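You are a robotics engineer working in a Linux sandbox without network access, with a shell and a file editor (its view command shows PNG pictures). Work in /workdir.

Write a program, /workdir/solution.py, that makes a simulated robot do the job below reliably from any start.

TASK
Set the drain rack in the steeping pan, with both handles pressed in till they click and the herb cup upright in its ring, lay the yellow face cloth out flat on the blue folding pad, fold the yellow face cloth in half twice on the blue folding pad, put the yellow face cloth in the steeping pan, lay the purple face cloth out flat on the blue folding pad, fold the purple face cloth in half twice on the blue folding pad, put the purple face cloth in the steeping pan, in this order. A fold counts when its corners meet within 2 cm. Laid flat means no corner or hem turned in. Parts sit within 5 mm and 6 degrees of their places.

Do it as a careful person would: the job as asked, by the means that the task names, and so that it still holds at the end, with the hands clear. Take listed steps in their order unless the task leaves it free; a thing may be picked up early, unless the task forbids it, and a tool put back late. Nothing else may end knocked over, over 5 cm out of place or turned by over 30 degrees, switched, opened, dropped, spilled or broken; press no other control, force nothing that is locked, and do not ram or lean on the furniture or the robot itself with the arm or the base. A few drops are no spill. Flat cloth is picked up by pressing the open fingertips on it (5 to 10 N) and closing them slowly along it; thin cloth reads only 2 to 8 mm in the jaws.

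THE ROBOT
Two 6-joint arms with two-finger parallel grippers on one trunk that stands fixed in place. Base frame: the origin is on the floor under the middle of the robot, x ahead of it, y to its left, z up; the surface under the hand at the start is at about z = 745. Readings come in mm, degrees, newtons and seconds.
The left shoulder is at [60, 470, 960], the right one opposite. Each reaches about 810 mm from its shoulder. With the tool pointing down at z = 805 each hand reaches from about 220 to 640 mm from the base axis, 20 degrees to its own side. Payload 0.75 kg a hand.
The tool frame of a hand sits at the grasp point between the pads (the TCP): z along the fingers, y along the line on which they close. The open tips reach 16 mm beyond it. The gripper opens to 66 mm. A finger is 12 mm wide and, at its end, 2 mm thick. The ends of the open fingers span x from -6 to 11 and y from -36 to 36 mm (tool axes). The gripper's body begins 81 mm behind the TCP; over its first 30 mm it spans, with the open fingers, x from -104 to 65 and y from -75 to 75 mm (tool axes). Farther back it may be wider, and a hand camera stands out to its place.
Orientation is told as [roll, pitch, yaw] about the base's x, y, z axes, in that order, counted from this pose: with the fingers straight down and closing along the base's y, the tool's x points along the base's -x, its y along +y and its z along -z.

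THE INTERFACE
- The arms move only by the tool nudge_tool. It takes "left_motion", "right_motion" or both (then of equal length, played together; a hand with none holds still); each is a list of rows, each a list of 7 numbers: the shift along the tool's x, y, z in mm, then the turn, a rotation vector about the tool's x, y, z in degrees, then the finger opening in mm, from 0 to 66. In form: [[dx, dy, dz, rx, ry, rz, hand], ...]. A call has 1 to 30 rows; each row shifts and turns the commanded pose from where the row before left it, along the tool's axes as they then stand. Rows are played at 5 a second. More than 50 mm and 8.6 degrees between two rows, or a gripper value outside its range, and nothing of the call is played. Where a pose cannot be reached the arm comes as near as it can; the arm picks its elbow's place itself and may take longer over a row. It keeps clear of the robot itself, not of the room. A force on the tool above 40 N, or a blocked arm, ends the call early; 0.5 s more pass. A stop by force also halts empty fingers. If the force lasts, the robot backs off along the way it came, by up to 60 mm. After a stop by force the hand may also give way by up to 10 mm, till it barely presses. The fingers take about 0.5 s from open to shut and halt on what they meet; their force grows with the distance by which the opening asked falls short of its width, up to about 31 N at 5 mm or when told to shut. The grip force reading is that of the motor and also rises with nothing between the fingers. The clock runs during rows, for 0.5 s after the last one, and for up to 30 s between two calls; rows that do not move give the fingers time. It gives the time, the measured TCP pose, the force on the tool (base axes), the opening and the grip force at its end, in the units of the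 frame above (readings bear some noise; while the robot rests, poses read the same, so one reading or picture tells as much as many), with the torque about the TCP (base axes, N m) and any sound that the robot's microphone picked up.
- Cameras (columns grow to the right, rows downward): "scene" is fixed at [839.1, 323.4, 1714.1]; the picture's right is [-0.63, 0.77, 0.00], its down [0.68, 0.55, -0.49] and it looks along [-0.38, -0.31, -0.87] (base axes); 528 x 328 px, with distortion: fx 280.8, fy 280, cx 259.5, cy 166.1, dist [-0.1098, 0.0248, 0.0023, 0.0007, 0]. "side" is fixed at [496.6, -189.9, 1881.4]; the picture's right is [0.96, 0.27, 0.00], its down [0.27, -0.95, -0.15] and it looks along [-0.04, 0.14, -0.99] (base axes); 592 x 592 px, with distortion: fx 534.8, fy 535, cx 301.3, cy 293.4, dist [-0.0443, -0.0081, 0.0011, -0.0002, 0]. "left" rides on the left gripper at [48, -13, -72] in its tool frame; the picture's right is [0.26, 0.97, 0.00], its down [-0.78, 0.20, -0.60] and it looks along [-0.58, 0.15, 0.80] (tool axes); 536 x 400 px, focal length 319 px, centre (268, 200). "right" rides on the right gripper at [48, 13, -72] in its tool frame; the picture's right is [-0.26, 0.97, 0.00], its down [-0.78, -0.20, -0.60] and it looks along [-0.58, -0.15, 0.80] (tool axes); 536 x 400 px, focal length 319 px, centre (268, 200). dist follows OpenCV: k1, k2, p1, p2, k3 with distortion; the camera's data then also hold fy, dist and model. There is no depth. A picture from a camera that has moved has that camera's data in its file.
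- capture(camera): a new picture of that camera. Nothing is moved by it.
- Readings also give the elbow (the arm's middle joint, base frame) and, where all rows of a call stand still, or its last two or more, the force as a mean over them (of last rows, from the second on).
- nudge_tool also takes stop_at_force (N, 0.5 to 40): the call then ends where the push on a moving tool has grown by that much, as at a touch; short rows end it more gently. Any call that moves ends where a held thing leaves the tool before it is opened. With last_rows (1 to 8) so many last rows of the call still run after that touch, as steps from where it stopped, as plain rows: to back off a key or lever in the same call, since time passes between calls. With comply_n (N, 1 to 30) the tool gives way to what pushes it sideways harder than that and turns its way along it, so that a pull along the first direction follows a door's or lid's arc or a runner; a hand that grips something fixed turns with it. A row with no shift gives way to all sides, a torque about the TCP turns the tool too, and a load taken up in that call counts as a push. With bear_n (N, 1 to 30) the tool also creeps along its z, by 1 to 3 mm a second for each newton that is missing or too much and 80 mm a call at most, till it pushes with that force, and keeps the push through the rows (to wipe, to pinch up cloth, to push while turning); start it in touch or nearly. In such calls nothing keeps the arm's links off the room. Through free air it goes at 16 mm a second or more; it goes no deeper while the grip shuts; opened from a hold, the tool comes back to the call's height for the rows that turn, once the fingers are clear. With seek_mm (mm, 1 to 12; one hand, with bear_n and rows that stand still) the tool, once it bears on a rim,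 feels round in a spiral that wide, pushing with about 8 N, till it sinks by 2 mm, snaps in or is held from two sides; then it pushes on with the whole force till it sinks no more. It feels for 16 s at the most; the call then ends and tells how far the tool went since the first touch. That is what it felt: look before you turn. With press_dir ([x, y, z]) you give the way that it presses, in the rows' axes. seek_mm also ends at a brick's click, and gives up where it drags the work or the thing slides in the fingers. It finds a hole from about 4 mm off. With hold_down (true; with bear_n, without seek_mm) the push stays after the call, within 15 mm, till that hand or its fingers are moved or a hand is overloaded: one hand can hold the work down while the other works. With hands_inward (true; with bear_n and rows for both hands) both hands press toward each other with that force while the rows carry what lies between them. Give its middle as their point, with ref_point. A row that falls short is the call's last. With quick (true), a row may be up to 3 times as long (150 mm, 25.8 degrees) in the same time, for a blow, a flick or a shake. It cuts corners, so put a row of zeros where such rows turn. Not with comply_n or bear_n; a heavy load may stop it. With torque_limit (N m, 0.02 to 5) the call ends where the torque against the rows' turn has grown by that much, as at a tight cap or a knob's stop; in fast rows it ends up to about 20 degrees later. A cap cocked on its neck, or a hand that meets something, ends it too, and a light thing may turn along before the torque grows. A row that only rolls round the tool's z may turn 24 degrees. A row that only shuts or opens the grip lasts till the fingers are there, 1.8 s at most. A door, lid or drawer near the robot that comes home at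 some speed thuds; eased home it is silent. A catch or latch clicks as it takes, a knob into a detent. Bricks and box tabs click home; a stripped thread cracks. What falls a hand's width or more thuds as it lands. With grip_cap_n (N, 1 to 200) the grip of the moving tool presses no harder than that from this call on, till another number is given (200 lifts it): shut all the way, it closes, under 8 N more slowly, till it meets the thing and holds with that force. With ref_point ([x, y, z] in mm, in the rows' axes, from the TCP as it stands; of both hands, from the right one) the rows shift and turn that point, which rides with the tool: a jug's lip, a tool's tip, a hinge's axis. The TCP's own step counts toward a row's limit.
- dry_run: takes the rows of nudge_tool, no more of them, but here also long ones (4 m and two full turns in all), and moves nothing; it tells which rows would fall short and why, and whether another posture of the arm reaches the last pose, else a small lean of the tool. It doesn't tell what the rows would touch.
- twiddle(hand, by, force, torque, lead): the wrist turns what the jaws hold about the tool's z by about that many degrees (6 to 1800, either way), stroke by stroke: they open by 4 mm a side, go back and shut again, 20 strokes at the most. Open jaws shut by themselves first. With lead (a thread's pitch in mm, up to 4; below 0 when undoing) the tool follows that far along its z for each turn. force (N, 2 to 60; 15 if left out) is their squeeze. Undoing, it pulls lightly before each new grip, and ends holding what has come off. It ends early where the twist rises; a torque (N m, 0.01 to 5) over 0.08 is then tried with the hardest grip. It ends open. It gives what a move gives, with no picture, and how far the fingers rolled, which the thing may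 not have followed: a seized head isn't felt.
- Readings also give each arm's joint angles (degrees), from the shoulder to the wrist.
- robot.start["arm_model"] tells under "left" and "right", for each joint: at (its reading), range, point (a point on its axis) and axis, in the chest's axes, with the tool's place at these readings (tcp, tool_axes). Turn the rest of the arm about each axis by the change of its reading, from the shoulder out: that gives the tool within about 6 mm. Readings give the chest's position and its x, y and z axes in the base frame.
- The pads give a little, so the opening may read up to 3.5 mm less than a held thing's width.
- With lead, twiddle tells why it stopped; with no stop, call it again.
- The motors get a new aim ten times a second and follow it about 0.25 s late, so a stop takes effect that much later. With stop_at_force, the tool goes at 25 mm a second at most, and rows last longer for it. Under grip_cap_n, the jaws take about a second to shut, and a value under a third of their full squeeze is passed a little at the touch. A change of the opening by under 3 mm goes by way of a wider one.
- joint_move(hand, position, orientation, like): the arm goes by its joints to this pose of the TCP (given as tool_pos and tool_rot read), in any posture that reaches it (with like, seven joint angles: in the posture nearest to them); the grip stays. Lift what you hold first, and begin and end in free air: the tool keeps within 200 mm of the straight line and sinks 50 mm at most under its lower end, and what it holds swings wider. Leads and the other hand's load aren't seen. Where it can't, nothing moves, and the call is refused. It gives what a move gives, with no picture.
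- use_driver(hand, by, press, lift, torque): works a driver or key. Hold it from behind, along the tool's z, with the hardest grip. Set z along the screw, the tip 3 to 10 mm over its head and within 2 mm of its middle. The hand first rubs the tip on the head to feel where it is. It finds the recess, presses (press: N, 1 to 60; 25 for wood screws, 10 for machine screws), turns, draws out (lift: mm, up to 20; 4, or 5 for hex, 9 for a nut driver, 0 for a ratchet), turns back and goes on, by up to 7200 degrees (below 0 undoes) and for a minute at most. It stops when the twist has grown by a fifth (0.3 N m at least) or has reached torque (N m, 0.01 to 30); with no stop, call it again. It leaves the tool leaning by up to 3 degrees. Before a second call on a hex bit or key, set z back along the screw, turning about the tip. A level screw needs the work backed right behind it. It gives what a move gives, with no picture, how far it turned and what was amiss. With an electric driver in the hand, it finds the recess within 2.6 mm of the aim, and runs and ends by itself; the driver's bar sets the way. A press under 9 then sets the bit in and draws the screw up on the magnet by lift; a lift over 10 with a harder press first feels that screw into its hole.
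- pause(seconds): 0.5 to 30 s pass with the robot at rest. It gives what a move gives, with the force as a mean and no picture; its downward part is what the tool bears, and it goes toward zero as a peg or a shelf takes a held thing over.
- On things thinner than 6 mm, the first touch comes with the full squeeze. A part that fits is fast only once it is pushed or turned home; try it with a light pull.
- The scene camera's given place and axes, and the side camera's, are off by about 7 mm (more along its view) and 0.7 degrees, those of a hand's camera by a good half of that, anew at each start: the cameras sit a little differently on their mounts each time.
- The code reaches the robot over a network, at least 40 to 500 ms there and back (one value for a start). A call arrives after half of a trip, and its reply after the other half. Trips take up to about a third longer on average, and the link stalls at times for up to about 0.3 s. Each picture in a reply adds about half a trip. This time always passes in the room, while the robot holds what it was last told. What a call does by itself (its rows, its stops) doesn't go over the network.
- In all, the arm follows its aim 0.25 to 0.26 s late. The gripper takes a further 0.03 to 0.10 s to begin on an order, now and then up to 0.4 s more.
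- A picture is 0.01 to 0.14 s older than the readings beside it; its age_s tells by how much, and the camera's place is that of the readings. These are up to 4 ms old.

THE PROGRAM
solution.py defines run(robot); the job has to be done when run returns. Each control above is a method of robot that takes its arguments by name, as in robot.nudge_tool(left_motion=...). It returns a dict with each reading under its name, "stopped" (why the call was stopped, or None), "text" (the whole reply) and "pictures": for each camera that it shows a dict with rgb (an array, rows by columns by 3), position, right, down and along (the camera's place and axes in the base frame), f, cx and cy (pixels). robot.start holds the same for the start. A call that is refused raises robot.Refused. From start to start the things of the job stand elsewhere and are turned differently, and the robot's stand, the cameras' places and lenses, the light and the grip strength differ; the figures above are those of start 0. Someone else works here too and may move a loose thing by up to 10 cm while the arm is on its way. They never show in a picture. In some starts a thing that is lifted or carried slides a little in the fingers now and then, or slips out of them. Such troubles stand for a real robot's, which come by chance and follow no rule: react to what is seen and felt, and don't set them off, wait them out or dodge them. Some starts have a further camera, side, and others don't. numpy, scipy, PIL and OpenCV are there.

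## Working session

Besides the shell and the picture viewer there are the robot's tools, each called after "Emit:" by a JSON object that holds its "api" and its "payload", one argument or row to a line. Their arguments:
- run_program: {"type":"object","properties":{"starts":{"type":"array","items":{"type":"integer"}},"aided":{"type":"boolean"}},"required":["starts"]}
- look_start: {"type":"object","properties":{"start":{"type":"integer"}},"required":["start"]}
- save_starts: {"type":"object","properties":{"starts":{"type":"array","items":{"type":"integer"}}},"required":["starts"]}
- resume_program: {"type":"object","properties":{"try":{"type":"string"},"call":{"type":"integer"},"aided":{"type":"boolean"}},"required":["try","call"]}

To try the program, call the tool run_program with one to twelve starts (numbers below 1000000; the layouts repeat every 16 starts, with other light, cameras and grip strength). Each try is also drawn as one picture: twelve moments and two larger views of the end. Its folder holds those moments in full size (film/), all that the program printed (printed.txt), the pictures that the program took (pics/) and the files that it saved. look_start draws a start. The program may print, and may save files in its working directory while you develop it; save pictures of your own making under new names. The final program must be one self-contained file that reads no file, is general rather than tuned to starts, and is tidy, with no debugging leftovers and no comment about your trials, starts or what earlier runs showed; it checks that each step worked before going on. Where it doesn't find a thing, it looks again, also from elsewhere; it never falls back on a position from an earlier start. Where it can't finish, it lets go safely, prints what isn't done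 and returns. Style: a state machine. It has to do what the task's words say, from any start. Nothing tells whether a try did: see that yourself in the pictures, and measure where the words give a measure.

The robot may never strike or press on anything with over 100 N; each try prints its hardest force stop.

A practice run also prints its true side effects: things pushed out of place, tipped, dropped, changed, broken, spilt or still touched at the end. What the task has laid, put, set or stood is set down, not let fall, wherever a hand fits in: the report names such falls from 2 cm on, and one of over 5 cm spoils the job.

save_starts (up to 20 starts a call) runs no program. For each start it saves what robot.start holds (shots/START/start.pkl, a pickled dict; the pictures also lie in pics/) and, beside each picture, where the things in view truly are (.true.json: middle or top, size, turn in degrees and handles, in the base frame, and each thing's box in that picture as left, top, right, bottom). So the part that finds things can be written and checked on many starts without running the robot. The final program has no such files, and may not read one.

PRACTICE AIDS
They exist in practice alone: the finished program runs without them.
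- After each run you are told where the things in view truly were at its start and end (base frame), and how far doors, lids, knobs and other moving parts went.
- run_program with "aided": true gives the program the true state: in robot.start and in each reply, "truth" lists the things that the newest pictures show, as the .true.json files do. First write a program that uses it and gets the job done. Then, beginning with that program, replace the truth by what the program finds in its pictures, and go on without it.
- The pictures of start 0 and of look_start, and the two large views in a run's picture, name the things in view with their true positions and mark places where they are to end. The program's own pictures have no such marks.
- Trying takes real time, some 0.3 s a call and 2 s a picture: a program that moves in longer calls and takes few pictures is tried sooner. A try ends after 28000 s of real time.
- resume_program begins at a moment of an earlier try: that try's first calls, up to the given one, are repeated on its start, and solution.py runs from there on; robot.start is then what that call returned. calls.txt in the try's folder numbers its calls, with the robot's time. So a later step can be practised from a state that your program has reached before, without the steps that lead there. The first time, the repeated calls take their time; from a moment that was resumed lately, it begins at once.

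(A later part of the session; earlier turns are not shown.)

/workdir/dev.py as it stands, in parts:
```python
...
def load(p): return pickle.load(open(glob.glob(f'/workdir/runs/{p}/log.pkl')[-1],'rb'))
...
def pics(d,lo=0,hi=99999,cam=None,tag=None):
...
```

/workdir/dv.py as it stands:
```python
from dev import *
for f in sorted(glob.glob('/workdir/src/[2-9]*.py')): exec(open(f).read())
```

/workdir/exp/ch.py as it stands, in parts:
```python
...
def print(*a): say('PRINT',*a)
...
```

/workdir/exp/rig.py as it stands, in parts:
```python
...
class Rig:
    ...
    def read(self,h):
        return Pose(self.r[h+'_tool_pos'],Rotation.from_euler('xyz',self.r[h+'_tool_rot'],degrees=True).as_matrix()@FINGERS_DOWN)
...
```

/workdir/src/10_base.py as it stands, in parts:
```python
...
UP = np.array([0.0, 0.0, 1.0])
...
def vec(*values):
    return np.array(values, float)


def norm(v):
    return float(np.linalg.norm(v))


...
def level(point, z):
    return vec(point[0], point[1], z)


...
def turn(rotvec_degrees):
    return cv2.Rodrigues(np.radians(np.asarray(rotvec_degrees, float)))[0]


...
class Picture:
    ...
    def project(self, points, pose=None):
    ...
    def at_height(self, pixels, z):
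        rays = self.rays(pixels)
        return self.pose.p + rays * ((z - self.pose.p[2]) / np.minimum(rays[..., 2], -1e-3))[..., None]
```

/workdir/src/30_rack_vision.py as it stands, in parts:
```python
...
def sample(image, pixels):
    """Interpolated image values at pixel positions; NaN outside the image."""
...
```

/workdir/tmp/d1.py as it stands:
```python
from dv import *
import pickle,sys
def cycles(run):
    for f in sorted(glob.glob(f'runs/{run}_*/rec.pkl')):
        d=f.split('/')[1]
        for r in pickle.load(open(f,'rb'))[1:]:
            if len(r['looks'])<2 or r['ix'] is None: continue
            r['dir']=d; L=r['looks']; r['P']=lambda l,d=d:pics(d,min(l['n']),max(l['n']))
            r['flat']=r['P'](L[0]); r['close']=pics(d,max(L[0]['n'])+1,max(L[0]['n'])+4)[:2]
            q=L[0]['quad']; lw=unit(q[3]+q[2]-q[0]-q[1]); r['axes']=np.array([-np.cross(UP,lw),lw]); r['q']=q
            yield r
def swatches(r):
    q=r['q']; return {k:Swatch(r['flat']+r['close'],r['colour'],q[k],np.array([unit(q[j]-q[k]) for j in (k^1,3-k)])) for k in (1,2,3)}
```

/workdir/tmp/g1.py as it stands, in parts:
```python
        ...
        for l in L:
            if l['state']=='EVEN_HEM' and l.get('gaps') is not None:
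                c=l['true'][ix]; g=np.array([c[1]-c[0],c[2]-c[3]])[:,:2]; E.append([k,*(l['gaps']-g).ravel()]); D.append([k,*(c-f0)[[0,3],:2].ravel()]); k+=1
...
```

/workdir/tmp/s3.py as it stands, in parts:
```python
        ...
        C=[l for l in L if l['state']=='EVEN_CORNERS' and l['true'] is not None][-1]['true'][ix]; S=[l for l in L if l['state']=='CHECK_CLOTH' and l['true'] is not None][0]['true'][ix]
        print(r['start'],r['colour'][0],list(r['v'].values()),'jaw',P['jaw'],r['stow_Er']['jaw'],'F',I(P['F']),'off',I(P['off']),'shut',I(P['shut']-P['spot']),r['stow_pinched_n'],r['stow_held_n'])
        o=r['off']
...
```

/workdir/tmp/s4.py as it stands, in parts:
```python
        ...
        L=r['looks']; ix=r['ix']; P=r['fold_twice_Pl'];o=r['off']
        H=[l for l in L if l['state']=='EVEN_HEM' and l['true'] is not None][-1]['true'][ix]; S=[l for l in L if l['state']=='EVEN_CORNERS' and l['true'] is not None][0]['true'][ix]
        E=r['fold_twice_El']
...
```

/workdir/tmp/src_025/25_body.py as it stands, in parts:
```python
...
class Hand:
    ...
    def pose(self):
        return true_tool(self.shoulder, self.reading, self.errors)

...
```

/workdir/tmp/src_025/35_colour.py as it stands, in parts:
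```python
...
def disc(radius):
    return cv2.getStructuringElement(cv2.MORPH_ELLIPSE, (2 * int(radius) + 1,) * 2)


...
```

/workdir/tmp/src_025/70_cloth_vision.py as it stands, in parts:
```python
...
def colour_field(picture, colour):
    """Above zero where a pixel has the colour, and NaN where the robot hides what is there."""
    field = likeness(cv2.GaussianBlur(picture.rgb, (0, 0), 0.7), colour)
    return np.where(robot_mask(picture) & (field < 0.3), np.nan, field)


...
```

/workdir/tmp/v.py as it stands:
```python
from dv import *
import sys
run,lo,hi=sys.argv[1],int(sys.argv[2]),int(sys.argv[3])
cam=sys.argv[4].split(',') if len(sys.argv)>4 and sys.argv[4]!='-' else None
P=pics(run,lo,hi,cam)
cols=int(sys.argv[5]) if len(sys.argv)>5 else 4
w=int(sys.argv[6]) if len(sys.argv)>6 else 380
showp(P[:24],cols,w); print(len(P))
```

```bash
cd /workdir && cat src/10_base.py | sed -n 1,120p; cat src/35_colour.py | sed -n 1,75p
```

```text
import collections
import enum
import itertools
import math

import cv2
import numpy as np
from scipy import ndimage
from scipy.optimize import least_squares
from scipy.spatial.transform import Rotation

UP = np.array([0.0, 0.0, 1.0])
FINGERS_DOWN = np.diag([-1.0, 1.0, -1.0])


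# ---------------------------------------------------------------- geometry

def vec(*values):
    return np.array(values, float)


def norm(v):
    return float(np.linalg.norm(v))


def unit(v):
    v = np.asarray(v, float)
    return v / max(norm(v), 1e-9)


def level(point, z):
    return vec(point[0], point[1], z)


def heading(degrees):
    return vec(math.cos(math.radians(degrees)), math.sin(math.radians(degrees)), 0.0)


def bearing(v):
    return math.degrees(math.atan2(v[1], v[0]))


def wrap(degrees, period=360.0):
    return (degrees + period / 2) % period - period / 2


def turn(rotvec_degrees):
    return cv2.Rodrigues(np.radians(np.asarray(rotvec_degrees, float)))[0]


def rotvec(matrix):
    return Rotation.from_matrix(matrix).as_rotvec(degrees=True)


class Pose:
    """A rigid placement: position p in mm, and axes in the columns of R."""

    def __init__(self, p, R):
        self.p = np.array(p, float)
        self.R = np.array(R, float)

    def __matmul__(self, other):
        return Pose(self.p + self.R @ other.p, self.R @ other.R)

    def inverse(self):
        return Pose(-self.R.T @ self.p, self.R.T)

    def apply(self, points):
        return np.asarray(points, float) @ self.R.T + self.p

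    def shifted(self, shift):
        return Pose(self.p + shift, self.R)

    def toward(self, other, share):
        return Pose(self.p + share * (other.p - self.p), turn(share * rotvec(other.R @ self.R.T)) @ self.R)


WORLD = Pose(np.zeros(3), np.eye(3))


def tilted(azimuth, lean):
    """Tool axes with the fingers leant from straight down toward an azimuth, closing level across it."""
    return turn(UP * azimuth) @ turn([0, -lean, 0]) @ FINGERS_DOWN


def angle_about(axis, a, b):
    return math.degrees(math.atan2(np.cross(a, b) @ axis, a @ b))


class Picture:
    """An image with its lens and the pose of its camera (x right, y down, z along)."""

    def __init__(self, data):
        self.rgb = np.ascontiguousarray(data["rgb"], np.uint8)
        axes = np.column_stack([data["right"], data["down"], data["along"]])
        self.pose = Pose(data["position"], Rotation.from_matrix(axes).as_matrix())
        self.K = np.array([[data["f"], 0, data["cx"] - 0.5], [0, data.get("fy", data["f"]), data["cy"] - 0.5], [0, 0, 1]])
        self.dist = np.array(data.get("dist", np.zeros(5)), float)

    def project(self, points, pose=None):
        pose = pose or self.pose
        q = (np.asarray(points, float) - pose.p) @ pose.R
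        xy = q[..., :2] / np.maximum(q[..., 2:], 1.0)
        if self.dist.any():
            k1, k2, p1, p2, k3 = self.dist
            x, y = xy[..., 0], xy[..., 1]
            r2 = np.minimum(x * x + y * y, 2.0)
            gain = 1 + r2 * (k1 + r2 * (k2 + r2 * k3))
            xy = np.stack([x * gain + 2 * p1 * x * y + p2 * (r2 + 2 * x * x),
                           y * gain + p1 * (r2 + 2 * y * y) + 2 * p2 * x * y], -1)
        return xy * np.diag(self.K)[:2] + self.K[:2, 2]

    def rays(self, pixels):
        pixels = np.asarray(pixels, float)
        xy = cv2.undistortPoints(pixels.reshape(-1, 1, 2), self.K, self.dist).reshape(pixels.shape)
        return np.concatenate([xy, np.ones(pixels.shape[:-1] + (1,))], -1) @ self.pose.R.T

    def at_height(self, pixels, z):
        rays = self.rays(pixels)
        return self.pose.p + rays * ((z - self.pose.p[2]) / np.minimum(rays[..., 2], -1e-3))[..., None]


# ---------------------------------------------------------------- colours and top views

TABLE_Z, PAD_Z = 745.0, 749.0
PAD_HALF = vec(185.0, 190.0)


def tints(rgb):
    """Red over green and blue over green as logarithms, and the brightness."""
    rgb = np.asarray(rgb, np.float32) + 3
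    return np.log(rgb[..., 0] / rgb[..., 1]), np.log(rgb[..., 2] / rgb[..., 1]), rgb.max(-1) - 3


def likeness(rgb, colour):
    """How surely each pixel has the colour: above zero for yes."""
    red, blue, bright = tints(rgb)
    if colour == "yellow":
        margin = np.minimum((-blue - 0.98) / 0.5, (red + 0.08) / 0.2)
    elif colour == "purple":
        margin = np.minimum((blue - 0.25) / 0.25, (red - 0.12) / 0.25)
    elif colour == "blue":
        margin = np.minimum((blue - red - 0.12) / 0.25, np.minimum(-red - 0.1, blue + 0.12) / 0.12)
    else:
        margin = np.minimum((-red - 0.14) / 0.2, (-blue - 0.4) / 0.2)
    return np.clip(np.minimum(margin, (bright - 14) / 10), -1, 1)


class Chart:
    """A grid of level cells over a part of the table; rows go with y and columns with x."""

    def __init__(self, centre, half, step):
        self.step = step
        self.origin = np.asarray(centre[:2], float) - half
        size = (2 * np.ones(2) * half / step).astype(int) + 1
        self.xy = self.origin + step * np.dstack(np.meshgrid(np.arange(size[0]), np.arange(size[1])))

    def points(self, z):
        return np.dstack([self.xy, np.full(self.xy.shape[:2], z)])

    def view(self, picture, z):
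        return sample(picture.rgb, picture.project(self.points(z)))

    def cell(self, points):
        return (np.asarray(points)[..., :2] - self.origin) / self.step

    def place(self, cells):
        return self.origin + self.step * np.asarray(cells, float)


WORKTOP = Chart(vec(545, 0), vec(325, 700), 4.0)


def largest(mask):
    count, labels, stats, _ = cv2.connectedComponentsWithStats(mask.astype(np.uint8))
    return labels == 1 + np.argmax(stats[1:, 4]) if count > 1 else np.zeros(mask.shape, bool)


def disc(radius):
    return cv2.getStructuringElement(cv2.MORPH_ELLIPSE, (2 * int(radius) + 1,) * 2)


def opened(mask, radius):
    return cv2.morphologyEx(mask.astype(np.uint8), cv2.MORPH_OPEN, disc(radius)) > 0


def rough_pad(picture):
    """The middle of the blue patch on the worktop, or None."""
    blue = opened(likeness(np.nan_to_num(WORKTOP.view(picture, PAD_Z)), "blue") > 0.2, 2)
    blue &= WORKTOP.xy[..., 0] > 265
    patch = largest(cv2.dilate(blue.astype(np.uint8), disc(12))) & blue
    if patch.sum() * WORKTOP.step ** 2 < 15000:
        return None
    xy = WORKTOP.xy[patch]
    return np.append(np.percentile(xy, [1, 99], axis=0).mean(0), PAD_Z)
```

```bash
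cd /workdir && cat > src/72_weave.py <<'E'


# ---------------------------------------------------------------- finding a corner again by the cloth's pattern

SWATCH, SEARCH = 24, 40


def outline_corner(picture, colour, guess, axes):
    """Where one picture shows the outline's corner, near a guess and at its height; the axes run along its hems."""
    field, across, along = colour_field(picture, colour), np.arange(-36, 36.0, 0.5), np.arange(8, 33.0, 3)
    for _ in range(3):
        for hem, inward in (axes, axes[::-1]):
            values = sample(field, picture.project(guess + along[:, None, None] * hem + across[:, None] * inward))
            first = np.argmax(ndimage.minimum_filter1d(np.nan_to_num(values), 5, origin=-2) > 0, 1)
            seen = (first > 4) & (values[np.arange(len(along)), first - 4] < 0)
            if seen.sum() < 5:
                return None
            slope = np.clip(np.polyfit(along[seen], across[first[seen]], 1)[0], -0.1, 0.1)
            guess = guess + inward * np.median(across[first[seen]] - slope * along[seen])
    return guess


def pattern(picture, cloth, middle, axes, half):
    """The cloth's mottle on a level grid of millimetres; zero where the picture shows something else."""
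    steps = np.arange(-half, half + 1.0)
    pixels = picture.project(middle + np.dstack(np.meshgrid(steps, steps)) @ axes)
    shown = cv2.erode((sample(cloth, pixels) > 0.3).astype(np.uint8), disc(4)).astype(np.float32)
    bright = np.log(np.nan_to_num(sample(picture.rgb, pixels)).sum(-1) + 8).astype(np.float32)
    fine, coarse = (cv2.GaussianBlur(bright * shown, (0, 0), blur) / (cv2.GaussianBlur(shown, (0, 0), blur) + 1e-4)
                    for blur in (1.0, 4.0))
    mottle = (fine - coarse) * shown
    return np.tanh(mottle / (3 * np.abs(mottle).sum() / (shown.sum() + 1) + 1e-4)).astype(np.float32)


class Swatch:
    """The pattern beside one corner of a flat cloth. It shows on both faces; axes run along the corner's two hems."""

    def __init__(self, pictures, colour, corner, axes):
        self.colour, self.patterns = colour, []
        self.INSET = vec(SWATCH + 4, SWATCH + 4)
        for picture in pictures:
            seen = outline_corner(picture, colour, corner, axes)
            if seen is not None:
                around = pattern(picture, colour_field(picture, colour), seen + self.INSET @ axes, axes, SWATCH + 10)
                self.patterns.append(around[10:-10, 10:-10])

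    def find(self, pictures, guess, axes):
        """Where the corner lies now, near a guess and at its height; None if the pattern does not show there."""
        matches, middle = [(0, None)], guess + self.INSET @ axes
        for picture in pictures:
            cloth = colour_field(picture, self.colour)
            for angle in range(-12, 13, 2):
                turned = axes @ turn(UP * angle).T
                around = pattern(picture, cloth, middle, turned, SWATCH + SEARCH)
                for known in self.patterns:
                    _, score, _, at = cv2.minMaxLoc(cv2.matchTemplate(around, known, cv2.TM_CCORR_NORMED))
                    matches.append((score, middle + (vec(*at) - SEARCH - self.INSET) @ turned))
        self.score, corner = max(matches, key=lambda match: match[0])
        return corner if self.score > 0.31 else None
E
cat > tmp/g2.py <<'E'
exec(open('tmp/d1.py').read())
SWATCH=int(sys.argv[1])
out=[]
def down(p,c,z): return p.at_height(p.project(c),z)
for r in cycles('027'):
    S=swatches(r); ax=r['axes']; f0=r['looks'][0]['true'][r['ix']]
    row=dict(start=r['start'],col=r['colour'],flat=(r['q']-f0)[:,:2],looks=[],ax=ax,q=r['q'],f0=f0)
    row['fo']=[[outline_corner(p,r['colour'],r['q'][k],ax*[[1 if k in(0,3) else -1],[1 if k<2 else -1]]) for k in range(4)] for p in r['flat']+r['close']]
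    def one(st,c,P):
        e=dict(st=st,true=c,sw={},sil={},cam=[p.pose.p for p in P])
        for k,side,z in {'EVEN_HEM':((1,1,759),(2,-1,759)),'EVEN_CORNERS':((3,1,769),),'mid':((1,1,759),)}[st]:
            e['sw'][k]=[(S[k].find([p],level(c[k],z),ax*[[1],[side]]),S[k].score) for p in P]
            e['sil'][k]=[outline_corner(p,r['colour'],level(c[k],751),ax*[[1],[side]]) for p in P]
        row['looks'].append(e)
    for st,mx in(('EVEN_HEM',4),('EVEN_CORNERS',4)):
      for l in [l for l in r['looks'] if l['state']==st and l['true'] is not None][:mx]:
        c=l['true'][r['ix']]
        if st=='EVEN_CORNERS' and norm(c[3]-c[0])>50: continue
        one(st,c,r['P'](l)[-2:])
    if r.get('mid') is not None: one('mid',r['mid'][r['ix']],pics(r['dir'],r['mid_n'],r['mid_n']))
    out.append(row)
pickle.dump(out,open(f'tmp/g2_{SWATCH}.pkl','wb'))
E
timeout 500 ./py tmp/g2.py 30 & timeout 500 ./py tmp/g2.py 22; wait
cat > tmp/g3.py <<'E'
import pickle,numpy as np,sys
np.set_printoptions(precision=1,suppress=True,linewidth=200)
for w in sys.argv[1:]:
  O=pickle.load(open(f'tmp/g2_{w}.pkl','rb')); print(w)
  for st,k in(('EVEN_HEM',1),('EVEN_HEM',2),('mid',1),('EVEN_CORNERS',3)):
    for j in range(2):
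        E=[];A=[];n=0
        for r in O:
            for e in r['looks']:
                if e['st']!=st or len(e['sw'][k])<=j: continue
                n+=1; T,s=e['sw'][k][j]; S=e['sil'][k][j]
                if T is None or S is None: continue
                cam=e['cam'][j]; c=e['true']; lay=c if st=='EVEN_CORNERS' else c[[k,0 if k==1 else 3]]
                ax=r['ax']*[[1],[-1 if k==2 else 1]]
                proj=cam+(lay-cam)*((752-cam[2])/(lay[:,2]-cam[2]))[:,None]
                sil=(proj@ax.T).min(0)
                E.append([*(ax@(T-c[k])-(ax@S-sil)),s*100]); A.append(ax@S-sil)
        if E: E=np.array(E); print(st,k,j,len(E),n,'T-sil err',E.mean(0),E.std(0),np.abs(E[:,:2]-E[:,:2].mean(0)).max(0),'sil abs',np.mean(A,0),np.std(A,0))
E
./py tmp/g3.py 30 22
```

```text
30
EVEN_HEM 1 0 2 81 T-sil err [ 0.7 -8.2 52.7] [ 1.3  1.2 10.1] [1.3 1.2] sil abs [5.1 2.6] [0.5 0.6]
EVEN_HEM 1 1 81 81 T-sil err [-0.2 -0.1 54.4] [2.6 1.9 8.5] [6.5 4.3] sil abs [ 1.9 -1.2] [3.6 2.5]
EVEN_HEM 2 0 79 81 T-sil err [ 0.8  0.8 52.2] [2.9 2.9 8.9] [7.3 9.5] sil abs [ 1.8 -0.5] [4.3 2.9]
EVEN_HEM 2 1 1 81 T-sil err [ -1.5 -14.5  54.6] [0. 0. 0.] [0. 0.] sil abs [-4.6 10.7] [0. 0.]
mid 1 0 21 22 T-sil err [ 0.  -2.9 63.8] [ 2.2 12.2  5.7] [ 6.3 54.1] sil abs [1.9 1.6] [ 2.5 11.9]
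EVEN_CORNERS 3 0 1 51 T-sil err [ 0.2  1.9 51.5] [0. 0. 0.] [0. 0.] sil abs [ 8.  -6.4] [0. 0.]
EVEN_CORNERS 3 1 48 51 T-sil err [-0.4  0.8 58.2] [ 3.4  1.6 10.8] [10.7  4.3] sil abs [3.7 0.3] [3.9 3.3]
22
EVEN_HEM 1 0 2 81 T-sil err [ 0.7 -8.2 52.7] [ 1.3  1.2 10.1] [1.3 1.2] sil abs [5.1 2.6] [0.5 0.6]
EVEN_HEM 1 1 81 81 T-sil err [-0.2 -0.1 54.4] [2.6 1.9 8.5] [6.5 4.3] sil abs [ 1.9 -1.2] [3.6 2.5]
EVEN_HEM 2 0 79 81 T-sil err [ 0.8  0.8 52.2] [2.9 2.9 8.9] [7.3 9.5] sil abs [ 1.8 -0.5] [4.3 2.9]
EVEN_HEM 2 1 1 81 T-sil err [ -1.5 -14.5  54.6] [0. 0. 0.] [0. 0.] sil abs [-4.6 10.7] [0. 0.]
mid 1 0 21 22 T-sil err [ 0.  -2.9 63.8] [ 2.2 12.2  5.7] [ 6.3 54.1] sil abs [1.9 1.6] [ 2.5 11.9]
EVEN_CORNERS 3 0 1 51 T-sil err [ 0.2  1.9 51.5] [0. 0. 0.] [0. 0.] sil abs [ 8.  -6.4] [0. 0.]
EVEN_CORNERS 3 1 48 51 T-sil err [-0.4  0.8 58.2] [ 3.4  1.6 10.8] [10.7  4.3] sil abs [3.7 0.3] [3.9 3.3]
```

```bash
cd /workdir && sed -i 's/^SWATCH=int(sys.argv\[1\])/import dv; dv.SWATCH=SWATCH=int(sys.argv[1])/' tmp/g2.py && (timeout 500 ./py tmp/g2.py 30 & timeout 500 ./py tmp/g2.py 18; wait); ./py tmp/g3.py 30 18 | grep -v " [12] [58]1 T"; cat > tmp/g4.py <<'E'
import pickle,numpy as np,sys
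np.set_printoptions(precision=1,suppress=True,linewidth=200)
O=pickle.load(open(f'tmp/g2_{sys.argv[1]}.pkl','rb'))
# flat: per picture corner errors
for j,name in enumerate(('L480','R480','Lclose','Rclose')):
    E=np.array([[ (r['fo'][j][k]-r['f0'][k])[:2] if len(r['fo'])==4 and r['fo'][j][k] is not None else [np.nan]*2 for k in range(4)] for r in O])
    print(name,(~np.isnan(E[...,0])).sum(0),'mean',np.nanmean(E,0).ravel(),'std',np.nanstd(E,0).ravel())
for r in O[:30]:
    print(r['start'],r['col'][0],'flat z',r['f0'][:,2],[ (np.round(r['fo'][j][k]-r['f0'][k])[:2].astype(int).tolist() if r['fo'][j][k] is not None else None) for j,k in((0,3),(0,2),(2,2),(1,0),(1,1),(3,1))] if len(r['fo'])==4 else '')
E
./py tmp/g4.py 24 2>/dev/null | head -40
```

```text
30
EVEN_HEM 1 1 80 81 T-sil err [-0.3 -0.2 52.5] [2.9 2.  7. ] [6.6 6.1] sil abs [ 1.9 -1.2] [3.6 2.5]
EVEN_HEM 2 0 80 81 T-sil err [ 0.3  0.7 52.4] [3.  2.8 9. ] [9.1 8. ] sil abs [ 1.8 -0.5] [4.2 2.8]
mid 1 0 21 22 T-sil err [-0.1 -2.8 62.8] [ 2.3 12.3  5.5] [ 6.3 54.1] sil abs [1.9 1.6] [ 2.5 11.9]
EVEN_CORNERS 3 1 49 51 T-sil err [-0.5  0.3 55.8] [ 3.3  1.7 12.6] [11.   4.1] sil abs [3.7 0.3] [3.9 3.3]
18
EVEN_HEM 1 1 81 81 T-sil err [-0.3  0.3 58.1] [ 2.7  2.2 10. ] [10.2  8.4] sil abs [ 1.9 -1.2] [3.6 2.5]
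EVEN_HEM 2 0 81 81 T-sil err [ 1.9  0.8 53.3] [4.6 4.7 9.9] [24.4 20.3] sil abs [ 1.8 -0.4] [4.2 2.8]
mid 1 0 21 22 T-sil err [ 0.1 -2.7 65.7] [ 1.8 12.   7.4] [ 5.4 52.9] sil abs [1.9 1.6] [ 2.5 11.9]
EVEN_CORNERS 3 1 48 51 T-sil err [ 0.1  1.  59.9] [ 3.8  1.4 11.3] [11.9  3.5] sil abs [3.7 0.4] [3.9 3.3]
```

```bash
cd /workdir && grep -A22 "^> stow" runs/027_start72/dev.log | cut -c1-210; grep -h -B3 "SETBACK fold_once" runs/027_start*/dev.log | grep -v "^>" | cut -c1-200; ./py tmp/v.py 027_start72 460 478 - 4 440
```

```text
> stow [455] t=804.5 real=1069
  P r scoop skew 0 roll 0 spot [336.5, -68.0] az 4 span 66 lean 12 off [-0.6, -1.0, 0.4] F [0.0, 0.0, 10.0] shut [-0.9, -3.2, -6.3] jaw 6.2
  C stow_pinched [[292, -74, 752], [293, -79, 777], [298, -86, 793], [302, -77, 796]] sides [25, 18, 10, 45] open 0.26 top 796.0
  E r [461.1, -424.4, 777.5] err [-2.0, 1.0, -1.5] F [-10.0, -1.0, 0.0] way 0 tilt 11 5.9
  C stow_held [[392, -381, 762], [430, -442, 778], [426, -427, 796], [428, -420, 794]] sides [73, 23, 7, 61] open 0.29 top 796.0
STATE CHECK_CLOTH 466
I [473] CHECK_CLOTH area 27 flat False unseen 0 [[372, -523], [529, -626], [484, -332], [410, -319]] [8, 0, 0, 5]
  C  [[393, -396, 762], [372, -452, 766], [424, -430, 1036], [394, -421, 829]] sides [59, 275, 209, 71] open 0.16 top 1036.0
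STATE LAY_OUT 473
I [478] LAY_OUT area 32 flat False unseen 0 [[591, 243], [755, 368], [675, 465], [570, 371]] [3, 8, 3, 4]
  C  [[657, 325, 748], [570, 283, 753], [753, 373, 748], [680, 447, 748]] sides [96, 203, 103, 124] open 0.32 top 805.0
> hang [478] t=847.8 real=1178
  P l corner [755, 368] 88 neat 8 hem 1 rel 80 tab 26 spot [731.1, 378.2] az -3 span 44 lean 36 off [-1.2, -2.8, -1.3] F [4.0, -2.0, 12.0] shut [0.4, -2.4, -1.2] jaw 3.7
I [494] LAY_OUT area 41 flat False unseen 0 None None
  C  [[296, -9, 752], [432, 89, 758], [419, 351, 763], [402, 177, 748]] sides [167, 262, 175, 214] open 0.48 top 785.0
> spread [494] t=883.4 real=1294
   # 498 nudge_tool 892.0 stopped in row 3 (left hand): the held thing left the tool; the commanded pose is now the measured one []
  P l corner [425, 347] 57 neat 0 hem 1 rel -48 tab 26 spot [414.7, 324.0] az -83 span 44 lean 12 off [-1.9, -0.6, -3.2] F [7.0, -1.0, 20.0] shut [-4.0, -1.8, -2.2] jaw 4.1
  P r corner [440, 98] 146 neat 0 hem 1 rel 17 tab 26 spot [427.3, 104.8] az 71 span 44 lean 36 off [-0.2, 1.6, 7.3] F [10.0, 13.0, -0.0] shut [0.4, 2.5, 10.5] jaw 7.1
  E l [322.4, 99.0, 761.5] err [4.2, 1.0, -0.5] F [-8.0, 10.0, 2.0] way 0 tilt 19 4.0
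  E r [324.1, -144.2, 766.8] err [5.9, -0.4, 4.7] F [-5.0, -7.0, 0.0] way 0 tilt 20 7.1
I [507] LAY_OUT area 27 flat False unseen 0 [[302, 120], [561, 14], [598, 77], [581, 134]] [1, 2, 0, 3]
  C  [[467, 36, 752], [540, 95, 798], [301, 126, 761], [564, 59, 784]] sides [104, 243, 272, 104] open 0.28 top 798.0
  P l scoop skew 5 roll 12.0 spot [558.5, 200.0] az -85 span 44 lean 36 off [-0.4, 1.7, 1.4] F [14.0, -1.0, 11.0] shut [1.8, 2.0, -0.1] jaw 4.2
  P r scoop skew 35 roll 12.0 spot [564.6, -47.7] az 54 span 44 lean 36 off [1.2, -0.8, 1.4] F [16.0, 10.0, 6.0] shut [1.0, -4.2, -1.3] jaw 0.2
SETBACK fold_once the pinch caught no cloth
--
   # 419 nudge_tool 723.8 stopped in row 8 (left hand): the held thing left the tool; the commanded pose is now the measured one []
  P l scoop skew 20 roll 12.0 spot [557.0, 106.9] az -71 span 44 lean 36 off [0.2, 3.8, -1.1] F [18.0, -8.0, 2.0] shut [0.9, 4.3, -0.8] jaw 2.4
  P r scoop skew 10 roll 12.0 spot [550.2, -138.3] az 78 span 44 lean 36 off [4.5, 1.4, -0.9] F [13.0, 5.0, -0.0] shut [6.3, 0.8, -1.2] jaw 0.0
SETBACK fold_once the pinch caught no cloth
--
  P l scoop skew 35 roll 12.0 spot [597.4, 126.1] az -56 span 44 lean 36 off [-0.4, 2.2, 1.7] F [9.0, -3.0, 13.0] shut [0.9, 4.7, -1.3] jaw 0.1
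  P r scoop skew 25 roll 12.0 spot [589.5, -118.9] az 63 span 44 lean 36 off [-0.6, -1.0, 0.6] F [22.0, 7.0, 5.0] shut [-3.1, -2.3, -1.9] jaw 2.5
SETBACK fold_once the pinch caught no cloth
--
  P l scoop skew 40 roll 12.0 spot [599.1, 124.5] az -51 span 44 lean 36 off [1.2, 1.7, 1.4] F [7.0, 0.0, 12.0] shut [1.0, 2.8, -0.9] jaw 0.1
  P r scoop skew 30 roll 12.0 spot [586.3, -116.2] az 58 span 44 lean 36 off [-1.3, 0.2, 0.5] F [12.0, 4.0, 11.0] shut [-2.1, -1.0, -2.4] jaw 2.3
SETBACK fold_once the pinch caught no cloth
--
  P l scoop skew 35 roll 12.0 spot [599.9, 150.6] az -57 span 44 lean 36 off [-1.2, 1.2, 1.6] F [6.0, -0.0, 12.0] shut [1.9, 5.0, -1.4] jaw 0.0
  P r scoop skew 35 roll 12.0 spot [588.9, -93.2] az 52 span 44 lean 36 off [0.3, 0.7, 0.7] F [13.0, 6.0, 8.0] shut [-0.1, -0.6, -1.9] jaw 1.7
SETBACK fold_once the pinch caught no cloth
9
```

View /workdir/tmp/a.png

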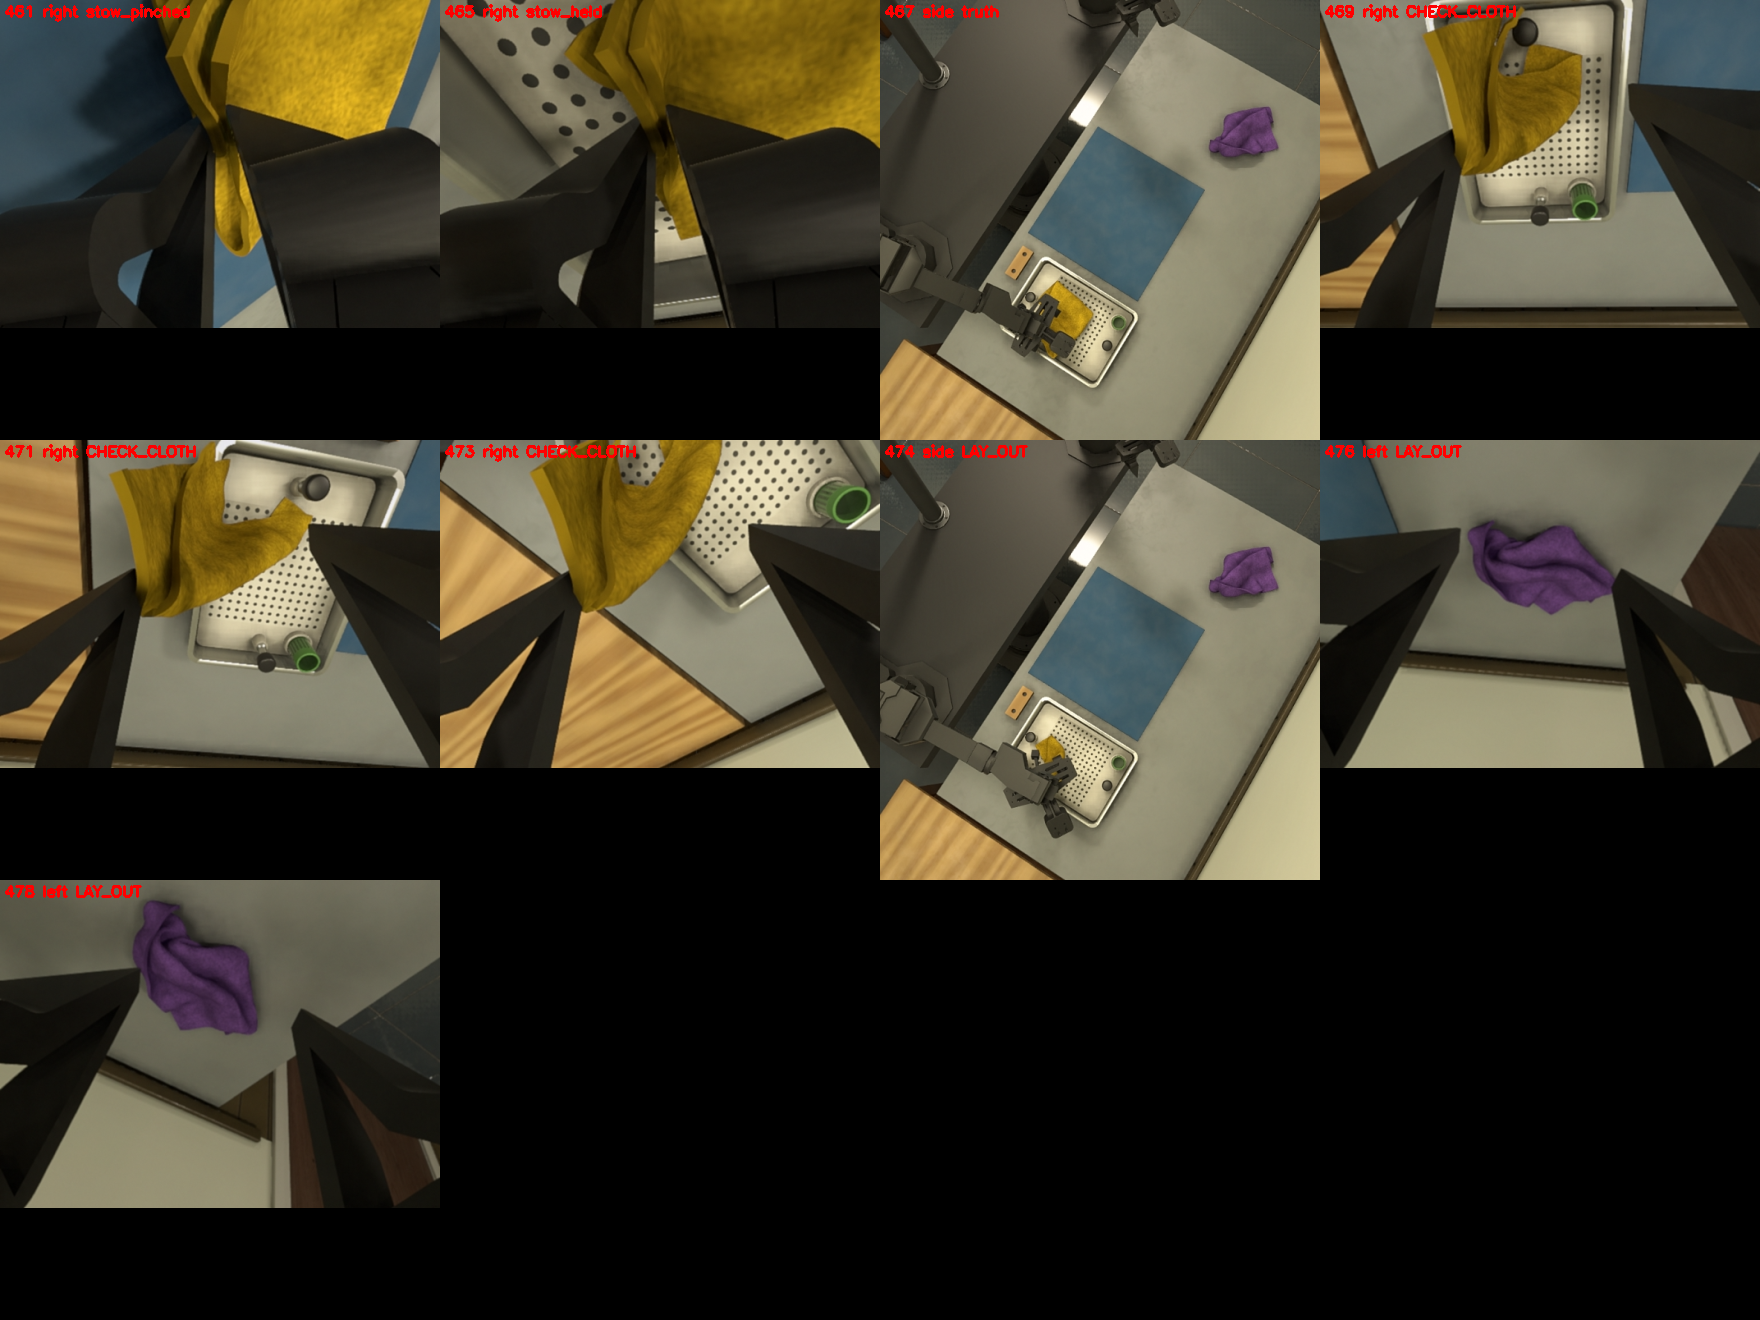

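```bash
cd /workdir && cat > tmp/k1.py <<'E'
from dv import *
import pickle
R=[]
for d in sorted(glob.glob('runs/027_*')):
    fs=sorted(glob.glob(d+'/P/*.pkl')); prev={}
    for f in fs:
        e=pickle.load(open(f,'rb'))
        if e['cam'] in('left','right') and e['tag'].isupper():
            o=e['hands'][e['cam']]['opening']; n=int(f[-8:-4])
            if 15<o<25 and e['cam'] in prev:
                a=pics(d[5:],prev[e['cam']],prev[e['cam']])[0]; b=pics(d[5:],n,n)[0]
                R.append((d[-2:],n,e['tag'],[(int((colour_field(a,c)*colour_field(b,c)<-.3).sum()),int((colour_field(a,c)>.3).sum())) for c in('yellow','purple')]))
            prev[e['cam']]=n
print(len(R)); 
for r in sorted(R,key=lambda r:-max(x[0] for x in r[3]))[:8]: print(r)
E
timeout 500 ./py tmp/k1.py; grep -n "def finger_mask" -A22 src/*.py | cut -d- -f3- | cut -c1-170; cat src/50_grasp.py | sed -n 1,30p
```

```text
2
('72', 494, 'LAY_OUT', [(111, 1414), (0, 16108)])
('80', 416, 'LAY_OUT', [(0, 0), (14, 16128)])
src/45_parts.py:13:def finger_mask(picture):
    """The pixels of a hand's picture that its own fingers cover."""
    mask = np.zeros(picture.rgb.shape[:2], np.uint8)
    for side in (-1, 1):
        points = picture.tool.apply((FINGER_OUTLINE + vec(0, picture.opening / 2, 0)) * (1, side, 1))
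        cv2.fillConvexPoly(mask, cv2.convexHull(np.clip(picture.project(points), -3000, 3000).astype(np.int32)), 1)
    return mask > 0


def darkness(picture):
    return -np.log(cv2.GaussianBlur(picture.rgb.max(2).astype(np.float32), (0, 0), 0.7) + 8)


def blackness(picture):
    """Darkness that does not count where it has the colour of a cloth or of the cup."""
    smooth = cv2.GaussianBlur(picture.rgb, (0, 0), 1.0)
    coloured = np.max([likeness(smooth, colour) for colour in ("yellow", "purple", "green")], 0) > 0.2
    return np.where(coloured, np.minimum(darkness(picture), -4.8), darkness(picture))


def greenness(picture):
    return 0.3 * likeness(cv2.GaussianBlur(picture.rgb, (0, 0), 0.7), "green")



# ---------------------------------------------------------------- choosing a grasp

PADS = vec(2.5, 0.0, 6.5)
HAND_BODY = np.array([(x, y, -81) for x in (-104, -60, 0, 65) for y in (-75, -35, 0, 35, 75)]
                     + [(x, y, -62) for x in (35, 65) for y in (-35, 0, 35)], float)
FINGER_BODY = np.array([(x * widen, flare * part, z) for x in (-6, 11) for part in (0, 0.5, 1)
                        for z, flare, widen in ((17, 3, 1), (8, 10, 1.1), (0, 17, 1.2), (-15, 28, 1.5), (-40, 40, 2))])


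def gripping(point, R):
    return Pose(point - R @ PADS, R)


def clearance(pose, opening, posts):
    """The least distance of the hand from the table and from posts given as (x, y, top, radius)."""
    fingers = FINGER_BODY + vec(0, opening / 2, 0)
    points = pose.apply(np.vstack([HAND_BODY, fingers, fingers * (1, -1, 1)]))
    posts = np.reshape(posts, (-1, 4))
    gaps = np.maximum(np.linalg.norm(points[:, None, :2] - posts[:, :2], axis=2) - posts[:, 3], points[:, 2:] - posts[:, 2])
    return min(gaps.min(initial=99), points[:, 2].min() - PAD_Z - PLATE_Z)


def merit(hand, pose, opening, posts, rise=30.0):
    """How well a pose suits: clear of things, within reach also a little higher, and not twisted far."""
    margin = min(hand.margin(pose), hand.margin(pose.shifted(UP * rise)))
    twist = abs(wrap(bearing(np.cross(pose.R[:, 1], UP)) - bearing(pose.p - hand.shoulder)))
    room = clearance(pose, opening, posts)
    strain = max(hand.stretch(pose.shifted(UP * rise)) - 540, 0)
```

```bash
cd /workdir && cat > tmp/c2.py <<'E'
exec(open('tmp/d1.py').read())
T=[]
for r in cycles('027'):
    if r.get('stow_held') is None: continue
    p=pics(r['dir'],r['stow_pinched_n'],r['stow_pinched_n'])[0]; c=r['stow_pinched'][r['ix']]
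    im=np.clip(p.rgb[:220,110:400]*1.5,0,255).astype(np.uint8).copy(); cv2.putText(im,f"{r['start']} Bf z{c[0,2]-749:.0f}",(3,205),0,.6,(255,0,0),2); T.append(im)
T+=[T[0]*0]*(-len(T)%6)
cv2.imwrite('tmp/a.png',np.vstack([np.hstack(T[i:i+6]) for i in range(0,len(T),6)])[...,::-1])
E
timeout 200 ./py tmp/c2.py
```

```text
(no output)
```

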